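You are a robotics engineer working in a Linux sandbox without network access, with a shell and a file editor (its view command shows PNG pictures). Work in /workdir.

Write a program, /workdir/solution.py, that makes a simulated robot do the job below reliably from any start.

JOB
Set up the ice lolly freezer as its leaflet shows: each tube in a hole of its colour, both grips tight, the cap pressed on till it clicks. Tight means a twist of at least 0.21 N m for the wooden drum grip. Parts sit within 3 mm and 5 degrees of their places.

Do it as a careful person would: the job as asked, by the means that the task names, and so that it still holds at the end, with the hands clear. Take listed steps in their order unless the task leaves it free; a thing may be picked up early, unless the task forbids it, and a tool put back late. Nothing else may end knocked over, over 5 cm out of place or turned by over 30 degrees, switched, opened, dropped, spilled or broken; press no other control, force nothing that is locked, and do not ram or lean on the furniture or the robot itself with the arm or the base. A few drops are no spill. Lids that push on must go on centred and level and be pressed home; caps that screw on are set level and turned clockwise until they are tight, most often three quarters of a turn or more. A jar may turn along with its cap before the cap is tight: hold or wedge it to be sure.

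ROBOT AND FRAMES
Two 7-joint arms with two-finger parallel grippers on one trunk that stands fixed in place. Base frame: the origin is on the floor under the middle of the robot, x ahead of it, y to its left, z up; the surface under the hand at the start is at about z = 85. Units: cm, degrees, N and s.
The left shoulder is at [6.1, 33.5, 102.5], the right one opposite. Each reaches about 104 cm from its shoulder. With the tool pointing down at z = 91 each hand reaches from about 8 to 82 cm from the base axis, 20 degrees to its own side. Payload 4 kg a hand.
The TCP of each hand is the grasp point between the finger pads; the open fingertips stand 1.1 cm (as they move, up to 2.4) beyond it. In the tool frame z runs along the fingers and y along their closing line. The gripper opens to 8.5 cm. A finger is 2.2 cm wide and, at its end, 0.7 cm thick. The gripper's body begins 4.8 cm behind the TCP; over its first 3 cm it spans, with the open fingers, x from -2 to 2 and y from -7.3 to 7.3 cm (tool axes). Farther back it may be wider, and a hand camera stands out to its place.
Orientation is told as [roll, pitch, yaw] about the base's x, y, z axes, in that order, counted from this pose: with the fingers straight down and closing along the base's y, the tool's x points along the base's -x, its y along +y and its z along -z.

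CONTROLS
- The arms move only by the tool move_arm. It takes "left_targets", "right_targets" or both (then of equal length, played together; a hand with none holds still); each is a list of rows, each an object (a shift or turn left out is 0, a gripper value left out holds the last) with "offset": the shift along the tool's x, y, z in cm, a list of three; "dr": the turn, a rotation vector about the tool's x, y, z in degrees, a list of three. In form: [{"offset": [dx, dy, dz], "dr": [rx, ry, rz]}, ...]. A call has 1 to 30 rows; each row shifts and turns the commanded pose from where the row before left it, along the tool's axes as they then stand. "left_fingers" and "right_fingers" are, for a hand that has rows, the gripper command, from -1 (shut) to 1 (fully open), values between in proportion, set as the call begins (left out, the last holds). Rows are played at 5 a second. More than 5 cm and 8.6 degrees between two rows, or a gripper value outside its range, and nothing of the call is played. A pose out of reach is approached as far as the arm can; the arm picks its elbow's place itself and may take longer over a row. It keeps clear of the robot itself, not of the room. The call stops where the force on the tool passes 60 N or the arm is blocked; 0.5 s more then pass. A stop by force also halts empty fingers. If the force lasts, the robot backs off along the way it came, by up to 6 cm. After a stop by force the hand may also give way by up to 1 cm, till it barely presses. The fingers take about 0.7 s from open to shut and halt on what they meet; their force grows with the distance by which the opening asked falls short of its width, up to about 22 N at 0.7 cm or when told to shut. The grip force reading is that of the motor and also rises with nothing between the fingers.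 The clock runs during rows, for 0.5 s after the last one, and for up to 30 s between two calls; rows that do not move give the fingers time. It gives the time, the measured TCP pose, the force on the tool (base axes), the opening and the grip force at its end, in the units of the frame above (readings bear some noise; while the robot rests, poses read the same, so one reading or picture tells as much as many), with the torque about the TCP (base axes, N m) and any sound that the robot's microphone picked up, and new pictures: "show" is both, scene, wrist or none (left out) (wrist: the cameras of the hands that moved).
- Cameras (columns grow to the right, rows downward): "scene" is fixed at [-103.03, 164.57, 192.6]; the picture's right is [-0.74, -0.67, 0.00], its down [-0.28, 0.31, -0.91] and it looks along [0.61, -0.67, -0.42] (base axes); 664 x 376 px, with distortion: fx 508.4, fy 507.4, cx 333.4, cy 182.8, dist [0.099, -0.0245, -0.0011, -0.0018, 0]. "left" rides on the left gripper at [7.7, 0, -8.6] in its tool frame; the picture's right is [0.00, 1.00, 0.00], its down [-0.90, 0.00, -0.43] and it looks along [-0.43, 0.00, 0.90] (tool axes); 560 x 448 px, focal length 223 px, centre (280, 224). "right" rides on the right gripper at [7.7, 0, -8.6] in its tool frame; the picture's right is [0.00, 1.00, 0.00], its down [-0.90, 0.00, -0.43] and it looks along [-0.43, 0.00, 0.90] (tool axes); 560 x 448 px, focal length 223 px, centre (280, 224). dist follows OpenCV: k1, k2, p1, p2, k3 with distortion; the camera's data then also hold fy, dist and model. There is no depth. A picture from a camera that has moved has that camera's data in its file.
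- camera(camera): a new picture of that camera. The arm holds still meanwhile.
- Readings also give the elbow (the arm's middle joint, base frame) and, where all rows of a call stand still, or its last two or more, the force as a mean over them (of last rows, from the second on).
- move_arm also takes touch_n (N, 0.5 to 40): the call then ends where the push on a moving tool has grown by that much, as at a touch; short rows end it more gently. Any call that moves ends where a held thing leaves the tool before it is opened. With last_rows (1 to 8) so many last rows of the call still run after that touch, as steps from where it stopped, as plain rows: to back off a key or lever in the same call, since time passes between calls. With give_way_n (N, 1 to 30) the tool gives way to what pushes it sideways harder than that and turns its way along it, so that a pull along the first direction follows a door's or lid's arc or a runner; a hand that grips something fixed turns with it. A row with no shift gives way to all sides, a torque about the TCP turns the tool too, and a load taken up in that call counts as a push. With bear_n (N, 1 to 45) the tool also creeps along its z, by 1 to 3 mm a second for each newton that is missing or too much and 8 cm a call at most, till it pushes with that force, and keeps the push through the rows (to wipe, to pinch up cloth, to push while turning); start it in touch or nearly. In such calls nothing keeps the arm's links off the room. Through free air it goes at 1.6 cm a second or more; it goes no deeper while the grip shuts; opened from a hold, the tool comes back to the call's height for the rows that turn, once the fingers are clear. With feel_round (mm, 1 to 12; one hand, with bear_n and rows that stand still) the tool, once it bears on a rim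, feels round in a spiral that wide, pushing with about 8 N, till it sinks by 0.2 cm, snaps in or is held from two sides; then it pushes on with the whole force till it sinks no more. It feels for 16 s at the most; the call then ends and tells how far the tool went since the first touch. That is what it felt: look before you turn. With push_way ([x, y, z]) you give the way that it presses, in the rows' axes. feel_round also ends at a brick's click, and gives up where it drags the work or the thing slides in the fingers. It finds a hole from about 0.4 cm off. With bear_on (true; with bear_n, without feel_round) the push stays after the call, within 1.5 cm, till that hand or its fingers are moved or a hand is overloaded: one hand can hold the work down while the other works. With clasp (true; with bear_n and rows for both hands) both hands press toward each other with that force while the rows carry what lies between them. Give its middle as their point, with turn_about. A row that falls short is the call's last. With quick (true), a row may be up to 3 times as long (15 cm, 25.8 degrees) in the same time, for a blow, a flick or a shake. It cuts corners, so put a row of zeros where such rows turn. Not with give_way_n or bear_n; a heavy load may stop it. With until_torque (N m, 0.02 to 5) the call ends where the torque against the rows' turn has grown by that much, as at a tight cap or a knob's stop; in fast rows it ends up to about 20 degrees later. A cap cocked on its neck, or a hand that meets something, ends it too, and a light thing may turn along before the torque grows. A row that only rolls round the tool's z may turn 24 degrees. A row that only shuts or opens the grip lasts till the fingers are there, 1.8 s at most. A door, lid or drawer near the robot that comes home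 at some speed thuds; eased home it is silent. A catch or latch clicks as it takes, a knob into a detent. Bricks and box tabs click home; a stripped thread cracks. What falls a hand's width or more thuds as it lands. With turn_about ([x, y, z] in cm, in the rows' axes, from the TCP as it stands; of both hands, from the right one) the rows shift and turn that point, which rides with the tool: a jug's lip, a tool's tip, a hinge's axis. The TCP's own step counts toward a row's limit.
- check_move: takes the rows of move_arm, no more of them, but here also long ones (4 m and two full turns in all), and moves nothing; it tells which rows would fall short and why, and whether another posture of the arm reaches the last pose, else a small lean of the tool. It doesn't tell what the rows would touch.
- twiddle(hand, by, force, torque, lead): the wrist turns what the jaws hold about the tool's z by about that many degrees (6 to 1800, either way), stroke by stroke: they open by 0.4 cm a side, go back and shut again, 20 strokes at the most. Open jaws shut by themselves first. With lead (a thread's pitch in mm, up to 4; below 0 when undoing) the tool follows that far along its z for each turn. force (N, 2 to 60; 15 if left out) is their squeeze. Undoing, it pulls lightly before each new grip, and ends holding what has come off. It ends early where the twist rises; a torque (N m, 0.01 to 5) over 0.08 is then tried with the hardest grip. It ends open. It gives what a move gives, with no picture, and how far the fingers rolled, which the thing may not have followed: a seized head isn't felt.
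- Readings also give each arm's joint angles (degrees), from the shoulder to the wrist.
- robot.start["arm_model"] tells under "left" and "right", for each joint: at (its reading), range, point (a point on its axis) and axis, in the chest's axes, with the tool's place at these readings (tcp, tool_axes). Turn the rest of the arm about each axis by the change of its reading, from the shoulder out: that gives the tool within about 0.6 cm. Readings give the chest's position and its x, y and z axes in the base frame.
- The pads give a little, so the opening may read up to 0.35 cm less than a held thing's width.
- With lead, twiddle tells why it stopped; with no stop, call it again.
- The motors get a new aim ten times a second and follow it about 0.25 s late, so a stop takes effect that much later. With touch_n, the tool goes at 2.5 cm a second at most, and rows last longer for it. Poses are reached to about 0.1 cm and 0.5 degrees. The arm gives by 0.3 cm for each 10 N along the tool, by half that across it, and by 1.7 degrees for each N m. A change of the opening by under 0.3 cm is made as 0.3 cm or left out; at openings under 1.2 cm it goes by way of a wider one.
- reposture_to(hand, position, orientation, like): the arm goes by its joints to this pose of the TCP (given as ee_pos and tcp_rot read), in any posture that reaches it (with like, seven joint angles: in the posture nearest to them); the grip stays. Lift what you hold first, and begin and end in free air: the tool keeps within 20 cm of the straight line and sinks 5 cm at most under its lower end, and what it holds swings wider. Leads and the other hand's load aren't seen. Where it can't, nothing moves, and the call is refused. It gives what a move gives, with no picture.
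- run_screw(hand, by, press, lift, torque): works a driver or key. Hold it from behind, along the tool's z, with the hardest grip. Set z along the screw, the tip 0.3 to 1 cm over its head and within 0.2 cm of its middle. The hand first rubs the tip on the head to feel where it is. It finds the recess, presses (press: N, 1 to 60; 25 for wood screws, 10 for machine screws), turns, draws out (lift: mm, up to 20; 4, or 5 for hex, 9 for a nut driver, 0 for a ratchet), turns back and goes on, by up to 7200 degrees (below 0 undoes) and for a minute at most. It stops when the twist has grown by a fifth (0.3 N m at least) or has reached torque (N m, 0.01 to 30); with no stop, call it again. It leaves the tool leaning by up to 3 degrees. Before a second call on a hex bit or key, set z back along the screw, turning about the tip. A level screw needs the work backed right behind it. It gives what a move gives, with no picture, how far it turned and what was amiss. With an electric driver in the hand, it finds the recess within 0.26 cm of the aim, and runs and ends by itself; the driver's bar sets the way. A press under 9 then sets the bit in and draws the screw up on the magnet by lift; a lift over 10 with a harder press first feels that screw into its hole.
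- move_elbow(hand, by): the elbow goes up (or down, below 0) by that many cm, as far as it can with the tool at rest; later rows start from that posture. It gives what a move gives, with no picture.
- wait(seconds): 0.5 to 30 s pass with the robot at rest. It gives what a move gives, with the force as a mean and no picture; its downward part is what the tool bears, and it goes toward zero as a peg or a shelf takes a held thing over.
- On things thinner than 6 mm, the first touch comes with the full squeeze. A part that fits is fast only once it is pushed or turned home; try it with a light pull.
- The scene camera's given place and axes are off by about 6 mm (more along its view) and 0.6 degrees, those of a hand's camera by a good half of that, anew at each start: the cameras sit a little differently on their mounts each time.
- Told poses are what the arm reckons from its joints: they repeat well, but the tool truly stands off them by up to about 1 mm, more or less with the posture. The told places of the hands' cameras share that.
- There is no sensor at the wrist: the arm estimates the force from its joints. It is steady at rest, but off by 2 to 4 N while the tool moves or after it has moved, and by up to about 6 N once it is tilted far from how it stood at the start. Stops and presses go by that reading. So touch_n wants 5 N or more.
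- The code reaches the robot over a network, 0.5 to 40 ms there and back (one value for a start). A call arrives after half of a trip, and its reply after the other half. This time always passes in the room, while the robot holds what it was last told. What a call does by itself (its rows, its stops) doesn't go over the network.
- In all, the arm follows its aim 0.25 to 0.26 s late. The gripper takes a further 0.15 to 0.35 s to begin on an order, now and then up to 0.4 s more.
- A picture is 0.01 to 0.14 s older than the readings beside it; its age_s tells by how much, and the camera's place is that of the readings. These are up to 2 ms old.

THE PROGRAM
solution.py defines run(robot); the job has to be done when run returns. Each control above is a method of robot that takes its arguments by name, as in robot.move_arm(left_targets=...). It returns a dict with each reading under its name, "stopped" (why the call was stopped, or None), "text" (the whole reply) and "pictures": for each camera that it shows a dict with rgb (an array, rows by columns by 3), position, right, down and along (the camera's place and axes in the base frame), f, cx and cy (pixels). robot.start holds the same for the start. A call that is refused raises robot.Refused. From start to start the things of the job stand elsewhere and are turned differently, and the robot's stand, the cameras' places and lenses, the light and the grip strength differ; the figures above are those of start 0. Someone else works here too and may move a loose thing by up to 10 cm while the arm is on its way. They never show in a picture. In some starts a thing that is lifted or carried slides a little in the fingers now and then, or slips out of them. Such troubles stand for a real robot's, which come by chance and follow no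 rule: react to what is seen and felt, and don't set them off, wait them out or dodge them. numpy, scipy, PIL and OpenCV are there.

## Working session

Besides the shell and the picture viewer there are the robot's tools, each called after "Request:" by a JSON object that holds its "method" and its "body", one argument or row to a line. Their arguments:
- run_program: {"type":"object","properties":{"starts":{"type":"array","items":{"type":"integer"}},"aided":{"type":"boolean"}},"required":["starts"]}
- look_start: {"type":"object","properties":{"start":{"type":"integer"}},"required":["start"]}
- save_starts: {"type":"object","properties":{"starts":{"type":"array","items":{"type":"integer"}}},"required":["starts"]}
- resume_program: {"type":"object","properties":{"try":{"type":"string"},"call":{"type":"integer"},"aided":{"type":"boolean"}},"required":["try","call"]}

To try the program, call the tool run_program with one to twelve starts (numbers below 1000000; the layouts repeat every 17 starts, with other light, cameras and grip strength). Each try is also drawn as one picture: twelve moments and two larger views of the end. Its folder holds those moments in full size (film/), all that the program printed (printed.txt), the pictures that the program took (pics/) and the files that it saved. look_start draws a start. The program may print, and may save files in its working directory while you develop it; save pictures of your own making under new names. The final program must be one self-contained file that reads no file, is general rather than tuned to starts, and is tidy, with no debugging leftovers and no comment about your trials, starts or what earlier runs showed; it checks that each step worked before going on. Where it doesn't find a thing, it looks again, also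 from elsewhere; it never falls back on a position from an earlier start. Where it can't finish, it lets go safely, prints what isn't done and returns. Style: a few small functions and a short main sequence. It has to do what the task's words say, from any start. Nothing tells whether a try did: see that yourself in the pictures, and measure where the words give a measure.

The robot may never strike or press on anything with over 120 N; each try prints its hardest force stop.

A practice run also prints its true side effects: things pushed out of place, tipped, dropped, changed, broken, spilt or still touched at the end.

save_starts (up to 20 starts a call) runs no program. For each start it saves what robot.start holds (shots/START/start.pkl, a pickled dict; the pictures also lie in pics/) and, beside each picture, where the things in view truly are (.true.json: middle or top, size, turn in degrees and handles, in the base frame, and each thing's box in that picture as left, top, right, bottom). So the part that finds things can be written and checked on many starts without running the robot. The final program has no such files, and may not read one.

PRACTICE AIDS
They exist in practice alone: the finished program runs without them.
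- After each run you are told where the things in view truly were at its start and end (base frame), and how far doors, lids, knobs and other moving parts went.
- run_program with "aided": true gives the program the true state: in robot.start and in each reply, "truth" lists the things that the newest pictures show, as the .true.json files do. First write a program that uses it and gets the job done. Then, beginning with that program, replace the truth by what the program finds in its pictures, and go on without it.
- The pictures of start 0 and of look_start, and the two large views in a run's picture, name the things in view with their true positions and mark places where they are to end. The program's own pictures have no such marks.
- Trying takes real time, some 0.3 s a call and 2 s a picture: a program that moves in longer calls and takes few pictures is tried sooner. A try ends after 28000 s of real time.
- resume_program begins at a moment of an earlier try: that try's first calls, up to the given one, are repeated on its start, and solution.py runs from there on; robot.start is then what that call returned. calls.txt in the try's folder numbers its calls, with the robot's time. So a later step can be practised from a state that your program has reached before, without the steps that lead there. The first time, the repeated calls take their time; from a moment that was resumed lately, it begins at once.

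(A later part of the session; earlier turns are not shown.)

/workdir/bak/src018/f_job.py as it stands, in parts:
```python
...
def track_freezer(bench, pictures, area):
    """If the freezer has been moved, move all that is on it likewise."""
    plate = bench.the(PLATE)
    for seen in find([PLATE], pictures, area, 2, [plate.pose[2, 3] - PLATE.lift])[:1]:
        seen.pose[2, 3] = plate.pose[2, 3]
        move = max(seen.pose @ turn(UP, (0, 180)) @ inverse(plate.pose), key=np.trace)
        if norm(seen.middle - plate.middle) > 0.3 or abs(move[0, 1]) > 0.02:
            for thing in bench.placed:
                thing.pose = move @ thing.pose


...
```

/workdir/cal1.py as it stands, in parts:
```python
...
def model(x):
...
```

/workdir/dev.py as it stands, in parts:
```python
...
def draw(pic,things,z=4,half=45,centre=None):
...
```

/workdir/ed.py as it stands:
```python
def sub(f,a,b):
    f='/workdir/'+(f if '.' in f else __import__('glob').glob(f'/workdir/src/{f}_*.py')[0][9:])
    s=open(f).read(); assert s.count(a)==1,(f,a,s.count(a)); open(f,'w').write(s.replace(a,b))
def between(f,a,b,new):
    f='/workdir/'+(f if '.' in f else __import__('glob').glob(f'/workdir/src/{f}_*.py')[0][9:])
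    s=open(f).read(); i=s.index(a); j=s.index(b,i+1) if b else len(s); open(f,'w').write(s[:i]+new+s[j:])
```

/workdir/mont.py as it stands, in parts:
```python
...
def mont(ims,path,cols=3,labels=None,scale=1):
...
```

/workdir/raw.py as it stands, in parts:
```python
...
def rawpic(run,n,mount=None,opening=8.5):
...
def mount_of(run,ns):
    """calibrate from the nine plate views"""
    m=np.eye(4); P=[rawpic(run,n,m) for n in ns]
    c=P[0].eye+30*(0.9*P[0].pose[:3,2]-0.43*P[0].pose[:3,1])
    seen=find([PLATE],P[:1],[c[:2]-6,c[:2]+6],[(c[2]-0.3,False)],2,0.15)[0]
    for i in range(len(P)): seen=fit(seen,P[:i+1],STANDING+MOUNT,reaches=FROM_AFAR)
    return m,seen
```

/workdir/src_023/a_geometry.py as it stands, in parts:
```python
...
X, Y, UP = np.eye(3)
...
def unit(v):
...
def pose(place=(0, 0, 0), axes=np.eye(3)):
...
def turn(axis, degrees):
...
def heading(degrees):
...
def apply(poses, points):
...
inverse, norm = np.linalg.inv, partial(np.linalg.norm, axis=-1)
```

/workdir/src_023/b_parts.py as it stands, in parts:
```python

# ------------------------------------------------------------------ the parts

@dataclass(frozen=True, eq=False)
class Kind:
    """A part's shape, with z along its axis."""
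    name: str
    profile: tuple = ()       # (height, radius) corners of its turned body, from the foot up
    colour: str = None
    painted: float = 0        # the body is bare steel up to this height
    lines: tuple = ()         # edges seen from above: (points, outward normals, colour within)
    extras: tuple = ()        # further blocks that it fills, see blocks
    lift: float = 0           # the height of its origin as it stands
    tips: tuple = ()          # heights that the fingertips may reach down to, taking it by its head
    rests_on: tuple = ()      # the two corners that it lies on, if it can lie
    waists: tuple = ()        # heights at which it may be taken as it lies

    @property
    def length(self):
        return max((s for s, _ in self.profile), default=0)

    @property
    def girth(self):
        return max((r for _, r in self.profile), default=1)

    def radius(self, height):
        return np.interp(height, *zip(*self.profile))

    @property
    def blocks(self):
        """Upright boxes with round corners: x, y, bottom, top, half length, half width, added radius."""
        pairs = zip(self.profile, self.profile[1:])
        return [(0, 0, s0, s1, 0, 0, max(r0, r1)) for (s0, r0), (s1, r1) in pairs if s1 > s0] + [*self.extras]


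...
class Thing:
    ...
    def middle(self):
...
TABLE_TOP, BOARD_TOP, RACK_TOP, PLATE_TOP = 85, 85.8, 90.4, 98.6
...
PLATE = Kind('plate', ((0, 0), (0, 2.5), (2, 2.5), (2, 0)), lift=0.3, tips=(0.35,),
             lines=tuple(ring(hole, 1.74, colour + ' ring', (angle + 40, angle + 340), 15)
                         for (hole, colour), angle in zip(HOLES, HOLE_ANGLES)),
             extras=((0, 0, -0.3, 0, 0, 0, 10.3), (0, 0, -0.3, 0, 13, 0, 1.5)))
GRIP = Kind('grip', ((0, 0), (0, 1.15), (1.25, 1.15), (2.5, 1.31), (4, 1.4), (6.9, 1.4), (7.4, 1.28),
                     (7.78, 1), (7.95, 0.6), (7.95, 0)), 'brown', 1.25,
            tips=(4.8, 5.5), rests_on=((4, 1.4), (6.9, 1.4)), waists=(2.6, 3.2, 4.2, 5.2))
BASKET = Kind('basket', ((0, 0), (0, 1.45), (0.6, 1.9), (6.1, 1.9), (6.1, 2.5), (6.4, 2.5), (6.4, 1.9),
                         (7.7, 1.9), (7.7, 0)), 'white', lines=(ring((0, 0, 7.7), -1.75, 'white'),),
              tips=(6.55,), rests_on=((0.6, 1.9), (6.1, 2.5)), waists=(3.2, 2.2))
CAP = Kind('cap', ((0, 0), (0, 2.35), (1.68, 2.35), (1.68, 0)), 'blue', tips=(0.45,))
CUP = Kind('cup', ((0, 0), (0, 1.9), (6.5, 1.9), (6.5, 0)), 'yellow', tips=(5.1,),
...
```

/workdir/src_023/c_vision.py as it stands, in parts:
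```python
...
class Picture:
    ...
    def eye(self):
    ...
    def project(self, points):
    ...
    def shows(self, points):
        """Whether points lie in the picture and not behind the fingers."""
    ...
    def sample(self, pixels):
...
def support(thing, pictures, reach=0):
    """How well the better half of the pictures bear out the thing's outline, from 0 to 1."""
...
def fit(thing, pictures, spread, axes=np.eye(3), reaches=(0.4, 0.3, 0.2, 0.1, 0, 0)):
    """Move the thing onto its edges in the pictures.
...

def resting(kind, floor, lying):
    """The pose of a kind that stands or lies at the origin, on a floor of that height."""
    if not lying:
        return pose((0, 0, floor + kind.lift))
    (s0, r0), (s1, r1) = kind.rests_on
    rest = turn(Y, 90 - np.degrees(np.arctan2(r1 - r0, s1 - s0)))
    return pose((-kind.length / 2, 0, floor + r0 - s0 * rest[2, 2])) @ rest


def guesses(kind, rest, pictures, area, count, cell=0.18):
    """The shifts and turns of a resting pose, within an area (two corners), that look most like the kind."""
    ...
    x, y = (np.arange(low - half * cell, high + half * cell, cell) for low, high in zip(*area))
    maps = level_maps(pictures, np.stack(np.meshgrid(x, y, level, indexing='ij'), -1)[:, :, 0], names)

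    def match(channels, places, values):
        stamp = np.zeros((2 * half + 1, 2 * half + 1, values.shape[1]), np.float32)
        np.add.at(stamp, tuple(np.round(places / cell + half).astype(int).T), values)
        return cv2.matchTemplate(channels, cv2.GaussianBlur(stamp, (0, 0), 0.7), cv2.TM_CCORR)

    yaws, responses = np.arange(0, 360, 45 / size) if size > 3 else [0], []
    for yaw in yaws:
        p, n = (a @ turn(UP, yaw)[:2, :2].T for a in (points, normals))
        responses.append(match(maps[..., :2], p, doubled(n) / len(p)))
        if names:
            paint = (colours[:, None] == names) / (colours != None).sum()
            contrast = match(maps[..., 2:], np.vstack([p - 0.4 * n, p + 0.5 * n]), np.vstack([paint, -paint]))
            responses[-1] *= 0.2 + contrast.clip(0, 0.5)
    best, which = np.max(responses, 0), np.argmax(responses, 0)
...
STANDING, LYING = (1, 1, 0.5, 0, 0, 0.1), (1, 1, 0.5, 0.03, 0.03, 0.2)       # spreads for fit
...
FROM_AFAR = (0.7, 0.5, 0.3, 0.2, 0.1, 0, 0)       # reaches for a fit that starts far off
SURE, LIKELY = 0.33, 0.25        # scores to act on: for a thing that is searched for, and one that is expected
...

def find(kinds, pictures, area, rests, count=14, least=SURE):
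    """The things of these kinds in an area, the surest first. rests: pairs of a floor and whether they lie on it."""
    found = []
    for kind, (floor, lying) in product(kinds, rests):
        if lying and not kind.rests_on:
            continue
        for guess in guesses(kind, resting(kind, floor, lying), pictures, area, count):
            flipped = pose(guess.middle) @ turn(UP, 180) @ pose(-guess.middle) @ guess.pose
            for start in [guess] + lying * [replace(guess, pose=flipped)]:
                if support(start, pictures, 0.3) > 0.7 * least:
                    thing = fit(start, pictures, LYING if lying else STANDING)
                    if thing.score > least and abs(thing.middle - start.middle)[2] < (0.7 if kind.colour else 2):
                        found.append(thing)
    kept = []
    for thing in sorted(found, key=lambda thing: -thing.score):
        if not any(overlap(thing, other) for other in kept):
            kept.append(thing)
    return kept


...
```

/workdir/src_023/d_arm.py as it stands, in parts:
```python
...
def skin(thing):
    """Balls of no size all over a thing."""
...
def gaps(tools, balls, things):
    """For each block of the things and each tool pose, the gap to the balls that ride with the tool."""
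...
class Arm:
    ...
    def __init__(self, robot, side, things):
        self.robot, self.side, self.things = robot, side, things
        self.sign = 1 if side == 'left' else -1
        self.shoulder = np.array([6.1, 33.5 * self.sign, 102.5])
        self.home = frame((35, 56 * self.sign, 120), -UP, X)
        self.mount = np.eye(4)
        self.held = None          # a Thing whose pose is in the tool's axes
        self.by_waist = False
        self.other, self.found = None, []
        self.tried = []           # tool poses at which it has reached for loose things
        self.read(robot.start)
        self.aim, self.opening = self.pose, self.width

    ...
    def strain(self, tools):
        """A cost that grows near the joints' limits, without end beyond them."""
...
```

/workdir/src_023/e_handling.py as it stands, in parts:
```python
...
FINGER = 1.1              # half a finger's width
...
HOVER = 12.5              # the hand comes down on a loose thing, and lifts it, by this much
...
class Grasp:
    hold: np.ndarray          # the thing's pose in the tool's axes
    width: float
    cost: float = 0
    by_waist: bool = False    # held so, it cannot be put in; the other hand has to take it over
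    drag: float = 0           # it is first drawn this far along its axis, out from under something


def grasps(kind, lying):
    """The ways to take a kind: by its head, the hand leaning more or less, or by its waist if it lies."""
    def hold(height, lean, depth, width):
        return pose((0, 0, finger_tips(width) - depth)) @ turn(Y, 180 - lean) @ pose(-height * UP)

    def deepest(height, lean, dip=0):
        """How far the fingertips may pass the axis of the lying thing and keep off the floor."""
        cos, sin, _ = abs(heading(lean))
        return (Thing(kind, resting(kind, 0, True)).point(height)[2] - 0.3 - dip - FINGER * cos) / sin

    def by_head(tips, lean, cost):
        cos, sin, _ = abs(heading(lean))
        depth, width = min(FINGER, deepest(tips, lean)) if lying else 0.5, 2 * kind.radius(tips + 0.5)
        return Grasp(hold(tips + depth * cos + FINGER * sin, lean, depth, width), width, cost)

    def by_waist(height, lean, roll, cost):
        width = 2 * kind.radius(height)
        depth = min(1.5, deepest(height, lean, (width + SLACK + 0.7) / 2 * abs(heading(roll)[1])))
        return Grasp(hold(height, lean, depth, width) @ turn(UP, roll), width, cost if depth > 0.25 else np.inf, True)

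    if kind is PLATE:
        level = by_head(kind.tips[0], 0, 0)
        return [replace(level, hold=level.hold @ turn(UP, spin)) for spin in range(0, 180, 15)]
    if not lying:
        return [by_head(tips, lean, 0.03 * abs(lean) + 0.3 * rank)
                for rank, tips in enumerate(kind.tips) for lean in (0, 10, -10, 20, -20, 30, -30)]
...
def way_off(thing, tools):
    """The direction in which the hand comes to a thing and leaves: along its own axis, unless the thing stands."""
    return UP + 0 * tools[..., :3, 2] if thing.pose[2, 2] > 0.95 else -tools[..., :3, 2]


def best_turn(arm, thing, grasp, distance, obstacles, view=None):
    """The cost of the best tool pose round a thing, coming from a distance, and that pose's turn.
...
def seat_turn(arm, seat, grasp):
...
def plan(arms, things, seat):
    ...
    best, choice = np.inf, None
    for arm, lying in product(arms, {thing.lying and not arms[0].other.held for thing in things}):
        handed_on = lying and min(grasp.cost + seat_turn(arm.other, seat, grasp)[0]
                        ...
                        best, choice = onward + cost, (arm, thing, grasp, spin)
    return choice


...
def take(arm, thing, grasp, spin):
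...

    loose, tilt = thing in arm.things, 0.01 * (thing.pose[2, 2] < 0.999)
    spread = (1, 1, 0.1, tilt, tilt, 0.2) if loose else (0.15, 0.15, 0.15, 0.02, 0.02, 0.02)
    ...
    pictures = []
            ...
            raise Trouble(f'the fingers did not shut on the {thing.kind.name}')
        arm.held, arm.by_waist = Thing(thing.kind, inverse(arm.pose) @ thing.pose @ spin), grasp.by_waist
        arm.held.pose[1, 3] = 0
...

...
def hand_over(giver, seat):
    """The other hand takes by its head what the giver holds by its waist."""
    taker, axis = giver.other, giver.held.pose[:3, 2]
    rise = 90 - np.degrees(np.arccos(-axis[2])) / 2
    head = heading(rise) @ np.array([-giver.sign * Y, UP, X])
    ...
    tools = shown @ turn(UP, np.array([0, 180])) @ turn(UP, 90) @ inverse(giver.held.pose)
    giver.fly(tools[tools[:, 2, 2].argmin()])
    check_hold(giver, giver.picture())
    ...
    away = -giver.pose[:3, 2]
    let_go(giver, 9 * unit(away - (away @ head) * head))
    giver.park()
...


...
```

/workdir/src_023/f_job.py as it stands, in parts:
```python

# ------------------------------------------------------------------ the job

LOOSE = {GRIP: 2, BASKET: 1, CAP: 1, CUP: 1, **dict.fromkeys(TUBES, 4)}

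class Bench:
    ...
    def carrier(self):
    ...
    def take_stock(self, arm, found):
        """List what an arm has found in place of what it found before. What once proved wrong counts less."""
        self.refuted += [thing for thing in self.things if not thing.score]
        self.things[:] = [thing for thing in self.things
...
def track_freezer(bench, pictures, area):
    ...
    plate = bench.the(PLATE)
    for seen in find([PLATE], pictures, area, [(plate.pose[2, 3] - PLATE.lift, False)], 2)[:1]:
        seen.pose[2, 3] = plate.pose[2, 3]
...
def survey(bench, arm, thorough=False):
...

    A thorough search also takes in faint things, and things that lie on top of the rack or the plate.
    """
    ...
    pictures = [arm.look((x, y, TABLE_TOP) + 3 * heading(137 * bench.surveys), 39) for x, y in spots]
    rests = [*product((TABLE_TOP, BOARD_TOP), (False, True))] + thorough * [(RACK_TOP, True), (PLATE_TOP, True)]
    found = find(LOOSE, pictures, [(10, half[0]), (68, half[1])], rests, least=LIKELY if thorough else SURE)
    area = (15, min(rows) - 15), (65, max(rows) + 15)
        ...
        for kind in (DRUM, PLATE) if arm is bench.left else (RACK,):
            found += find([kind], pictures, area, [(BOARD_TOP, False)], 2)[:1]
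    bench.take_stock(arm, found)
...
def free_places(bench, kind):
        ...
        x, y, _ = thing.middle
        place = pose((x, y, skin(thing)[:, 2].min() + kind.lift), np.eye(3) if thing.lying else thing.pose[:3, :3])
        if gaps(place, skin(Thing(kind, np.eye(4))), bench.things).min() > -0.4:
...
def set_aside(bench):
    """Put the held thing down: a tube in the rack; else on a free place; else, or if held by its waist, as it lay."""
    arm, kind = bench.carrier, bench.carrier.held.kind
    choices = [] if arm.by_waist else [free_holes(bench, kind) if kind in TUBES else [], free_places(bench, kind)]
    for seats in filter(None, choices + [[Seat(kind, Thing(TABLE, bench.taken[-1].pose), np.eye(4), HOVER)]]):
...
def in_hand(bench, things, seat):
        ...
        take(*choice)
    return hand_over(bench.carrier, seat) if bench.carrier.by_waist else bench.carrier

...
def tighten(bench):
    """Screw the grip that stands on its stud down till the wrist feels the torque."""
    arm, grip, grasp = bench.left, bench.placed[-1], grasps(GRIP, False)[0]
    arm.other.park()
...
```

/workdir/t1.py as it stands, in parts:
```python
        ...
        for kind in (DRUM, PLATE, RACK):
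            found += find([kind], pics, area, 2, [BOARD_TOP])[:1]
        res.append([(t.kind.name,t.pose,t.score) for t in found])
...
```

```bash
cd /workdir; cat > e28.py <<'E'
from ed import *
sub('b',"""    waists: tuple = ()        # heights at which it may be taken as it lies
""","""    waists: tuple = ()        # heights at which it may be taken as it lies
    heel: float = 0           # how far the fingertips may reach over its foot, if it can stand on its head
""")
sub('b',"""    @property
    def lying(self):
        return abs(self.pose[2, 2]) < 0.5
""","""    @property
    def stance(self):
        return round(self.pose[2, 2])

    @property
    def lying(self):
        return self.stance == LIES
""")
sub('b',"""# ------------------------------------------------------------------ the parts

""","""# ------------------------------------------------------------------ the parts

STANCES = STANDS, LIES, UPTURNED = 1, 0, -1


""")
sub('b',"rests_on=((0.6, 1.9), (6.1, 2.5)), waists=(3.2, 2.2))","rests_on=((0.6, 1.9), (6.1, 2.5)), waists=(3.2, 2.2), heel=2.8)")
sub('b',"'blue', tips=(0.45,))","'blue',\n           tips=(0.45,), rests_on=((0, 2.35), (1.68, 2.35)), heel=1.23)")
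between('c','def resting(','    (s0, r0), (s1, r1)','''def resting(kind, floor, stance):
    """The pose of a kind that rests at the origin, on a floor of that height."""
    if stance == STANDS:
        return pose((0, 0, floor + kind.lift))
    if stance == UPTURNED:
        return pose((0, 0, floor + kind.length)) @ turn(Y, 180)
''')
sub('c',"if size > 3 else [0], []","if size > 3 or model.lying else [0], []")
between('c','def find(','    kept = []','''def end_matches(cap, pictures):
    """In what share of the pictures the cap's end looks as it should: the top plain, the open end shaded."""
    disc, votes = np.linspace(0.3, 1.8, 6)[:, None, None] * heading(np.arange(0, 360, 30)), [0.5]
    for picture in pictures:
        facing = unit(picture.eye - cap.middle) @ cap.pose[:3, 2]
        face = apply(cap.pose, disc + CAP.length * (facing > 0) * UP)
        if abs(facing) > 0.3 and picture.shows(face).all():
            shade = picture.sample(picture.project(face)).sum(-1)
            votes.append((shade.std() < 0.1 * shade.mean()) == (facing > 0))
    return np.mean(votes)


def find(kinds, pictures, area, floors, count=14, least=SURE):
    """The things of these kinds that rest in an area, on floors of these heights, the surest first."""
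    found = []
    for kind, floor, stance in product(kinds, floors, STANCES):
        if stance == LIES and not kind.rests_on or stance == UPTURNED and not kind.heel:
            continue
        for guess in guesses(kind, resting(kind, floor, stance), pictures, area, count):
            flipped = pose(guess.middle) @ turn(UP, 180) @ pose(-guess.middle) @ guess.pose
            for start in [guess] + guess.lying * [replace(guess, pose=flipped)]:
                if support(start, pictures, 0.3) > 0.7 * least:
                    thing = fit(start, pictures, LYING if start.lying else STANDING)
                    thing.score *= 0.5 + 0.5 * end_matches(thing, pictures) if kind is CAP else 1
                    if thing.score > least and abs(thing.middle - start.middle)[2] < (0.7 if kind.colour else 2):
                        found.append(thing)
''')
sub('e',"    by_waist: bool = False    # held so, it cannot be put in; the other hand has to take it over","    interim: bool = False     # held so, it cannot be put in; the other hand has to take it over")
sub('e','''def grasps(kind, lying):
    """The ways to take a kind: by its head, the hand leaning more or less, or by its waist if it lies."""''','''def grasps(kind, stance=STANDS):
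    """The ways to take a kind, the hand leaning more or less: by its head, by its waist or by its foot."""''')
sub('e',"resting(kind, 0, True)","resting(kind, 0, LIES)")
sub('e',"deepest(tips, lean)) if lying else 0.5","deepest(tips, lean)) if stance == LIES else 0.5")
sub('e','''    if kind is PLATE:
        level''','''    def by_foot(lean):
        cos, sin, _ = abs(heading(lean))
        width = 2 * kind.radius(kind.heel - 0.5)
        return Grasp(hold(kind.heel - 0.5 * cos - FINGER * sin, 180 - lean, 0.5, width), width, 0.03 * abs(lean), True)

    if kind is PLATE:
        level''')
sub('e','''    if not lying:
        return [by_head(''','''    if stance == UPTURNED:
        return [by_foot(lean) for lean in (0, 10, -10, 20, -20, 30, -30)]
    if stance == STANDS:
        return [by_head(''')
sub('e',"if thing.pose[2, 2] > 0.95 else","if abs(thing.pose[2, 2]) > 0.95 else")
between('e',"    for arm, lying in product(arms, {","    return choice",'''    stances = {thing: STANDS if arms[0].other.held else thing.stance for thing in things}
    for arm, stance in product(arms, set(stances.values())):
        handed_on = stance != STANDS and min(grasp.cost + seat_turn(arm.other, seat, grasp)[0]
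                                             for grasp in grasps(seat.kind))
        for grasp in grasps(seat.kind, stance):
            onward = handed_on + 2 * (arm.side == 'left') if grasp.interim else seat_turn(arm, seat, grasp)[0]
            onward += grasp.cost + 0.15 * arm.parked
            for thing in things:
                if stances[thing] == stance and onward < best:
                    obstacles = [other for other in arm.obstacles(parked=not arm.other.held) if other is not thing]
                    cost, spin = best_turn(arm, thing, grasp, HOVER, obstacles)
                    if onward + cost < best:
                        best, choice = onward + cost, (arm, thing, grasp, spin)
''')
sub('e',"0.01 * (thing.pose[2, 2] < 0.999)","0.01 * (abs(thing.pose[2, 2]) < 0.999)")
sub('e',"arm.held, arm.by_waist = Thing(thing.kind, inverse(arm.pose) @ thing.pose @ spin), grasp.by_waist","arm.held, arm.interim = Thing(thing.kind, inverse(arm.pose) @ thing.pose @ spin), grasp.interim")
sub('d',"self.by_waist = False","self.interim = False      # see Grasp")
sub('e',"what the giver holds by its waist.","what the giver holds by its waist or foot.")
sub('e',"np.degrees(np.arccos(-axis[2])) / 2","np.degrees(np.arccos(max(-axis[2], -1))) / 2")
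sub('e',"tools[tools[:, 2, 2].argmin()]","tools[(giver.strain(tools) + 2 * tools[:, 2, 2]).argmin()]")
sub('e',"unit(away - (away @ head) * head)","unit(away - max(away @ head, 0) * head)")
sub('f',"[(plate.pose[2, 3] - PLATE.lift, False)]","[plate.pose[2, 3] - PLATE.lift]")
sub('f',"""    rests = [*product((TABLE_TOP, BOARD_TOP), (False, True))] + thorough * [(RACK_TOP, True), (PLATE_TOP, True)]
""","""    floors = [TABLE_TOP, BOARD_TOP] + thorough * [RACK_TOP, PLATE_TOP]
""")
sub('f',"(68, half[1])], rests,","(68, half[1])], floors,")
sub('f',"[(BOARD_TOP, False)]","[BOARD_TOP]")
sub('f',"things that lie on top of","things on top of")
sub('f',"np.eye(3) if thing.lying else thing.pose[:3, :3])","thing.pose[:3, :3] if thing.stance == STANDS else np.eye(3))")
sub('f',"if arm.by_waist else","if arm.interim else")
sub('f',"else, or if held by its waist, as it lay.","else, or if not held by its head, as it lay.")
sub('f',"bench.carrier.by_waist","bench.carrier.interim")
sub('f',"grasps(GRIP, False)","grasps(GRIP)")
sub('f',"""        self.refuted += [thing""","""        found = [thing for thing in found if (gaps(np.eye(4), np.append(thing.middle, 0)[None], self.placed) > 0).all()]
        self.refuted += [thing""")
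sub('f',"\n# ------------------------------------------------------------------ the job","\n\n# ------------------------------------------------------------------ the job")
E
python e28.py; sed -i 's/\[(c\[2\]-0.3,False)\]/[c[2]-0.3]/' raw.py
cat > u3.py <<'E'
from raw import *
import time
np.set_printoptions(precision=2,suppress=True)
for run,cal,surveys in (('023_start81',[34,37,41,46,49,53,58,62,66],([177,182,185,189,194,198],[375,378,382,386,389,392],[480,484,487,491,494,498],[581,584,587,591,595,599])),
   ('023_start85',[32,35,40,44,49,54,57,62,66],([179,183,187,191,195,200],[324,327,331,335,339,343],[385,388,392,396,399,402],[457,460,464,468,473,477],[524,528,531,535,539,543]))):
    m,pl=mount_of(run,cal); print(run,pl.score)
    for ns in surveys:
        P=[rawpic(run,n,m) for n in ns]; t0=time.time()
        print(ns[0],*[f'{t.kind.name} {t.middle} {t.stance} {t.score:.2f};' for t in find([CAP,BASKET],P,[(10,4),(68,78)],[TABLE_TOP,BOARD_TOP,RACK_TOP,PLATE_TOP],least=0.25)],round(time.time()-t0))
E
export OMP_NUM_THREADS=1; python u3.py
```

```text
023_start81 0.7784160989292432
177 cap [31.03 41.34 86.61] 1 0.78; basket [30.75 50.41 89.67] 1 0.61; basket [47.49 14.9  94.74] 1 0.33; basket [45.6  18.18 94.74] 1 0.31; basket [47.49 11.13 94.74] 1 0.31; basket [42.33 20.09 94.71] 1 0.28; basket [42.34  5.99 94.77] 1 0.28; basket [58.26  5.63 92.66] 0 0.25; 20
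375 cap [36.29 35.07 86.76] -1 0.73; basket [47.48 14.9  94.75] 1 0.34; basket [42.31  5.95 94.76] 1 0.31; basket [45.58 18.18 94.75] 1 0.31; basket [22.43 13.06 86.55] 0 0.31; basket [47.48 11.13 94.76] 1 0.30; basket [31.66  3.87 88.9 ] 1 0.30; basket [42.3  20.06 94.74] 1 0.29; basket [38.53 20.07 94.74] 1 0.27; 18
480 cap [36.38 35.27 86.77] -1 0.74; basket [47.51 14.92 94.76] 1 0.34; basket [45.62 18.2  94.78] 1 0.33; basket [47.53 11.16 94.79] 1 0.32; basket [45.63  7.88 94.77] 1 0.31; basket [42.37  6.   94.79] 1 0.29; basket [42.31 20.1  94.69] 1 0.28; basket [31.59  3.69 88.75] 1 0.28; basket [57.79  9.72 92.42] 0 0.26; basket [34.89  7.72 94.1 ] 1 0.25; 19
581 cap [36.36 35.22 86.8 ] -1 0.74; basket [47.52 14.92 94.8 ] 1 0.35; basket [33.41 11.13 94.75] 1 0.35; basket [47.51 11.14 94.79] 1 0.34; basket [35.29  7.87 94.74] 1 0.32; basket [38.55  5.98 94.75] 1 0.32; basket [31.45  3.8  88.71] 1 0.30; basket [42.32  5.82 94.65] 1 0.27; basket [58.37  6.67 93.  ] 0 0.26; basket [58.41 26.33 92.71] 0 0.26; basket [14.34 44.15 92.57] 0 0.26; 20
023_start85 0.7907296051559218
179 cap [24.98 43.92 86.76] 1 0.80; basket [24.67 55.89 89.74] 1 0.60; basket [33.51 10.98 94.85] 1 0.34; basket [30.24 12.87 94.85] 1 0.33; basket [28.37 16.15 94.86] 1 0.32; basket [64.59 66.72 87.51] 0 0.29; basket [33.51 25.07 94.85] 1 0.29; basket [48.16 71.89 88.95] 1 0.28; basket [30.16 23.31 94.61] 1 0.25; 17
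324 cap [24.96 43.93 86.76] 1 0.77; basket [26.03  9.37 90.03] -1 0.39; basket [18.05 13.57 87.62] 0 0.25; basket [ 18.81  45.   100.87] 0 0.25; 20
385 cap [24.97 43.92 86.77] 1 0.80; basket [30.23 12.9  94.84] 1 0.34; basket [26.28  9.05 88.9 ] 1 0.30; basket [ 53.52  12.55 100.53] 0 0.28; basket [11.77 53.14 87.14] 0 0.27; basket [ 13.92  47.66 100.64] 0 0.27; basket [46.86 73.08 88.74] -1 0.26; 16
457 cap [24.98 43.92 86.8 ] 1 0.79; basket [33.49 10.99 94.84] 1 0.35; basket [30.21 12.93 94.75] 1 0.33; basket [28.33 16.24 94.76] 1 0.32; basket [33.54 25.09 94.88] 1 0.32; basket [37.27 10.99 94.85] 1 0.30; basket [ 16.72  41.92 101.09] 0 0.28; basket [48.24 71.72 88.8 ] 1 0.27; basket [ 54.92  11.67 100.78] 0 0.26; 19
524 cap [24.97 43.93 86.77] 1 0.80; basket [30.23 12.92 94.83] 1 0.33; basket [25.58  9.45 88.75] -1 0.32; basket [33.54 25.11 94.85] 1 0.31; basket [53.14 21.9  92.15] 0 0.29; basket [14.56 53.45 87.87] 0 0.27; basket [37.28 25.12 94.77] 1 0.27; basket [13.88 75.82 86.64] 0 0.26; basket [ 54.16   9.98 100.63] 0 0.25; 18
```

```bash
cd /workdir; cat > u4.py <<'E'
from raw import *
np.set_printoptions(precision=2,suppress=True)
run='023_start85'; m,pl=mount_of(run,[32,35,40,44,49,54,57,62,66]); ims=[]
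for ns in ([324,327,331,335,339,343],[385,388,392,396,399,402],[457,460,464,468,473,477],[524,528,531,535,539,543]):
    P=[rawpic(run,n,m) for n in ns]
    t=Thing(BASKET,pose((52.6,20.6,89.2))@turn(Y,168)@pose(-3.85*UP))
    f=fit(t,P,(0.3,0.3,0.3,0.1,0.1,0.01)); print(f.middle,f.pose[:3,2],f.score,[round(support(f,[p]),2) for p in P])
    G=guesses(BASKET,resting(BASKET,BOARD_TOP,-1),P,[(10,4),(68,78)],60)
    for i,g in enumerate(G):
        if norm((g.middle-t.middle)[:2])<2.5:
            a=fit(g,P,STANDING); b=fit(g,P,(1,1,0.5,0.1,0.1,0.1)); print('  guess',i,g.middle,round(g.score,3),round(support(g,P,0.3),2),a.middle,round(a.score,2),b.middle,b.pose[:3,2],round(b.score,2))
    if len(ims)<6: ims+=[draw(p,[f],z=3,half=50) for p in P if p.shows(f.middle[None])[0]]
mont(ims[:8],'v/a.png',4)
E
export OMP_NUM_THREADS=1; python u4.py
```

```text
[52.47 20.56 89.25] [ 0.31 -0.   -0.95] 0.1476494382384751 [0.0, 0.0, 0.0, np.float64(0.12), np.float64(0.15), np.float64(0.14)]
  guess 12 [53.56 20.56 89.65] 0.053 0.14 [53.56 20.51 89.96] 0.11 [53.65 20.46 89.86] [-0.06  0.01 -1.  ] 0.13
[52.17 20.67 89.38] [ 0.35  0.04 -0.94] 0.217575616535501 [0.0, 0.0, 0.0, 0.0, np.float64(0.23), np.float64(0.21)]
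  guess 23 [50.86 21.64 89.65] 0.046 0.16 [51.17 21.73 90.95] 0.2 [51.15 21.39 89.57] [ 0.04  0.2  -0.98] 0.24
  guess 30 [51.22 18.58 89.65] 0.044 0.14 [51.25 18.61 89.86] 0.12 [51.21 18.56 89.59] [ 0.01 -0.04 -1.  ] 0.12
  guess 50 [53.02 20.74 89.65] 0.037 0.09 [52.8  20.91 89.96] 0.08 [52.84 20.88 90.4 ] [-0.02  0.06 -1.  ] 0.08
[52.46 20.52 89.28] [ 0.4   0.02 -0.91] 0.24605807731703644 [0.0, 0.0, 0.0, np.float64(0.13), np.float64(0.25), np.float64(0.24)]
  guess 4 [50.68 22.   89.65] 0.072 0.17 [50.81 22.22 89.37] 0.13 [50.86 22.09 89.41] [-0.02  0.06 -1.  ] 0.15
  guess 25 [53.74 20.56 89.65] 0.042 0.19 [53.58 20.53 89.88] 0.19 [53.7  20.49 89.85] [-0.05  0.01 -1.  ] 0.2
[52.43 20.5  89.31] [ 0.34  0.06 -0.94] 0.18285644163346942 [0.0, 0.0, 0.0, np.float64(0.18), np.float64(0.11), np.float64(0.19)]
  guess 9 [53.56 20.56 89.65] 0.054 0.19 [53.58 20.52 89.87] 0.18 [53.57 20.52 89.87] [ 0. -0. -1.] 0.17
  guess 34 [50.86 19.3  89.65] 0.038 0.19 [50.97 19.16 89.73] 0.15 [50.95 19.34 89.64] [-0.01 -0.11 -0.99] 0.18
```

View /workdir/v/a.png

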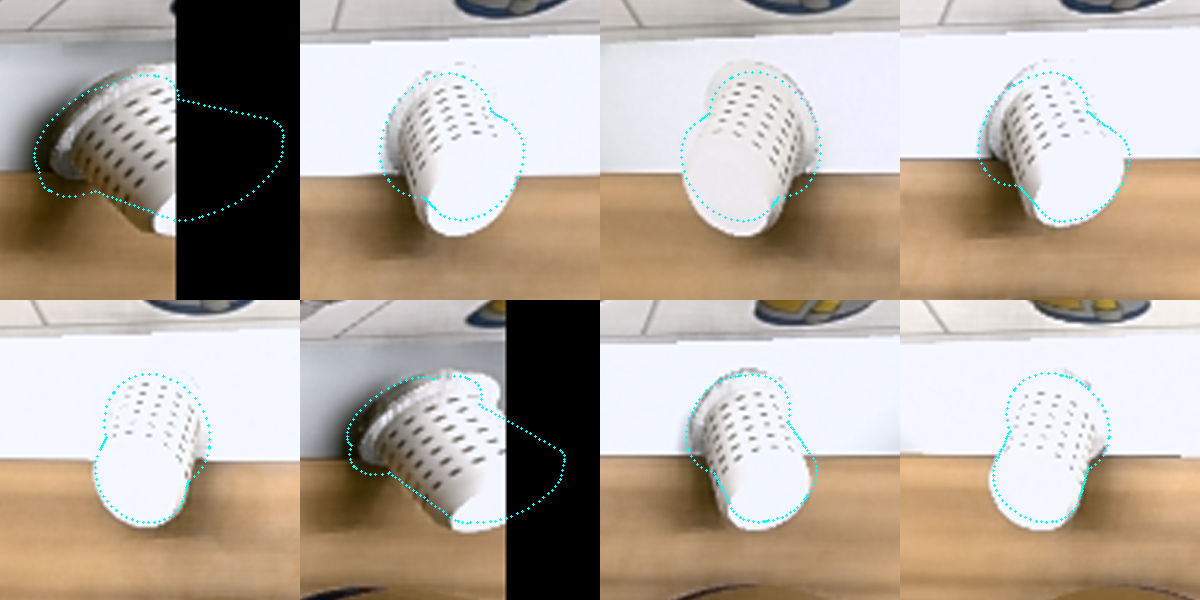

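```bash
cd /workdir; cat > u5.py <<'E'
from raw import *
np.set_printoptions(precision=2,suppress=True)
run='023_start85'; m,pl=mount_of(run,[32,35,40,44,49,54,57,62,66]); ims=[]
P=[rawpic(run,n,m) for n in (335,339,343,399,402,468,473,477,535,539,543)]
for a in (20,30,40,50,60):
    t=Thing(BASKET,pose((52.6,20.6,89.2))@turn(Y,180-a)@pose(-3.85*UP))
    f=fit(t,P,(0.5,0.5,0.5,0.1,0.1,0.1),reaches=FROM_AFAR); print(a,f.middle,f.pose[:3,2],f.score,np.array([round(support(f,[p]),2) for p in P]),skin(f)[:,2].min())
    ims+=[draw(p,[f],z=2.4,half=50) for p in (P[1],P[2],P[7])]
mont(ims,'v/a.png',6)
E
export OMP_NUM_THREADS=1; python u5.py; grep -i -A3 basket shots/0/pics/000_scene.true.json | head -20
```

```text
20 [52.4  20.58 89.49] [ 0.54 -0.04 -0.84] 0.4931136312871513 [0.35 0.44 0.54 0.41 0.43 0.43 0.49 0.46 0.49 0.43 0.54] 85.22307225433802
30 [52.4  20.58 89.49] [ 0.54 -0.04 -0.84] 0.48066433670108216 [0.33 0.44 0.52 0.42 0.43 0.42 0.49 0.45 0.46 0.44 0.52] 85.22037313673918
40 [52.4  20.58 89.48] [ 0.54 -0.04 -0.84] 0.4801368848622418 [0.33 0.43 0.53 0.43 0.43 0.42 0.5  0.45 0.45 0.43 0.52] 85.23494974780384
50 [52.76 20.6  89.79] [ 0.69 -0.03 -0.73] 0.28385419950950214 [0.   0.31 0.32 0.23 0.26 0.2  0.26 0.23 0.27 0.23 0.26] 85.69606640379033
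60 [52.82 20.63 89.87] [ 0.71 -0.02 -0.7 ] 0.289305404010157 [0.   0.27 0.29 0.29 0.3  0.25 0.24 0.24 0.27 0.27 0.29] 85.81926066378674
{"time_s": 0.0, "things": [{"name": "ice lolly drum", "centre": [34.9, 18.0, 92.9], "size": [29.2, 21.4, 14.2], "yaw": -90.0, "tilt": 0, "foot_top_z": [85.8, 100.0], "box": [292, 175, 352, 220]}, {"name": "tube plate", "centre": [40.5, 46.0, 86.9], "size": [29.0, 20.6, 2.3], "yaw": -90.0, "tilt": 0, "foot_top_z": [85.8, 88.1], "box": [235, 217, 290, 245]}, {"name": "red lolly tube", "centre": [23.0, -2.5, 91.3], "size": [3.0, 3.0, 11.0], "yaw": -90.0, "tilt": 0, "foot_top_z": [85.8, 96.8], "box": [367, 180, 373, 202]}, {"name": "green lolly tube", "centre": [28.0, -2.5, 91.3], "size": [3.0, 3.0, 11.0], "yaw": -90.0, "tilt": 0, "foot_top_z": [85.8, 96.8], "box": [358, 177, 364, 192]}, {"name": "orange lolly tube", "centre": [33.0, -2.5, 91.3], "size": [3.0, 3.0, 11.0], "yaw": -90.0, "tilt": 0, "foot_top_z": [85.8, 96.8], "box": [350, 174, 356, 188]}, {"name": "orange lolly tube", "centre": [45.0, -13.3, 91.3], "size": [3.0, 3.0, 11.0], "yaw": -94.0, "tilt": 0, "foot_top_z": [85.8, 96.8], "box": [347, 161, 351, 172]}, {"name": "green lolly tube", "centre": [25.9, -23.2, 90.5], "size": [3.0, 3.0, 11.0], "yaw": -41.0, "tilt": 0, "foot_top_z": [85.0, 96.0], "box": [389, 166, 395, 182]}, {"name": "red lolly tube", "centre": [38.0, -4.2, 91.3], "size": [3.0, 3.0, 11.0], "yaw": -137.0, "tilt": 0, "foot_top_z": [85.8, 96.8], "box": [344, 171, 350, 191]}, {"name": "red lolly tube", "centre": [42.0, -20.3, 91.3], "size": [3.0, 3.0, 11.0], "yaw": -124.0, "tilt": 0, "foot_top_z": [85.8, 96.8], "box": [359, 158, 364, 177]}, {"name": "green lolly tube", "centre": [23.0, -12.5, 91.3], "size": [3.0, 3.0, 11.0], "yaw": 73.0, "tilt": 0, "foot_top_z": [85.8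, 96.8], "box": [380, 173, 386, 196]}, {"name": "orange lolly tube", "centre": [33.0, -12.5, 91.3], "size": [3.0, 3.0, 11.0], "yaw": -90.0, "tilt": 0, "foot_top_z": [85.8, 96.8], "box": [363, 167, 369, 188]}, {"name": "orange lolly tube", "centre": [35.2, -27.5, 86.3], "size": [3.0, 3.0, 11.0], "yaw": 179.0, "tilt": 87, "foot_top_z": [84.2, 88.4]}, {"name": "green lolly tube", "centre": [28.0, -17.5, 91.3], "size": [3.0, 3.0, 11.0], "yaw": -90.0, "tilt": 0, "foot_top_z": [85.8, 96.8], "box": [377, 167, 384, 181]}, {"name": "red lolly tube", "centre": [23.0, -17.5, 91.3], "size": [3.0, 3.0, 11.0], "yaw": -90.0, "tilt": 0, "foot_top_z": [85.8, 96.8], "box": [386, 170, 392, 193]}, {"name": "salt basket", "centre": [24.7, 55.9, 89.6], "size": [5.0, 5.0, 7.7], "yaw": -176.0, "tilt": 0, "foot_top_z": [85.8, 93.5], "box": [264, 234, 278, 256]}, {"name": "yellow stick cup", "centre": [49.2, -18.9, 91.3], "size": [3.8, 3.8, 11.0], "yaw": 37.0, "tilt": 0, "foot_top_z": [85.8, 96.8], "box": [347, 156, 352, 172]}]}
```

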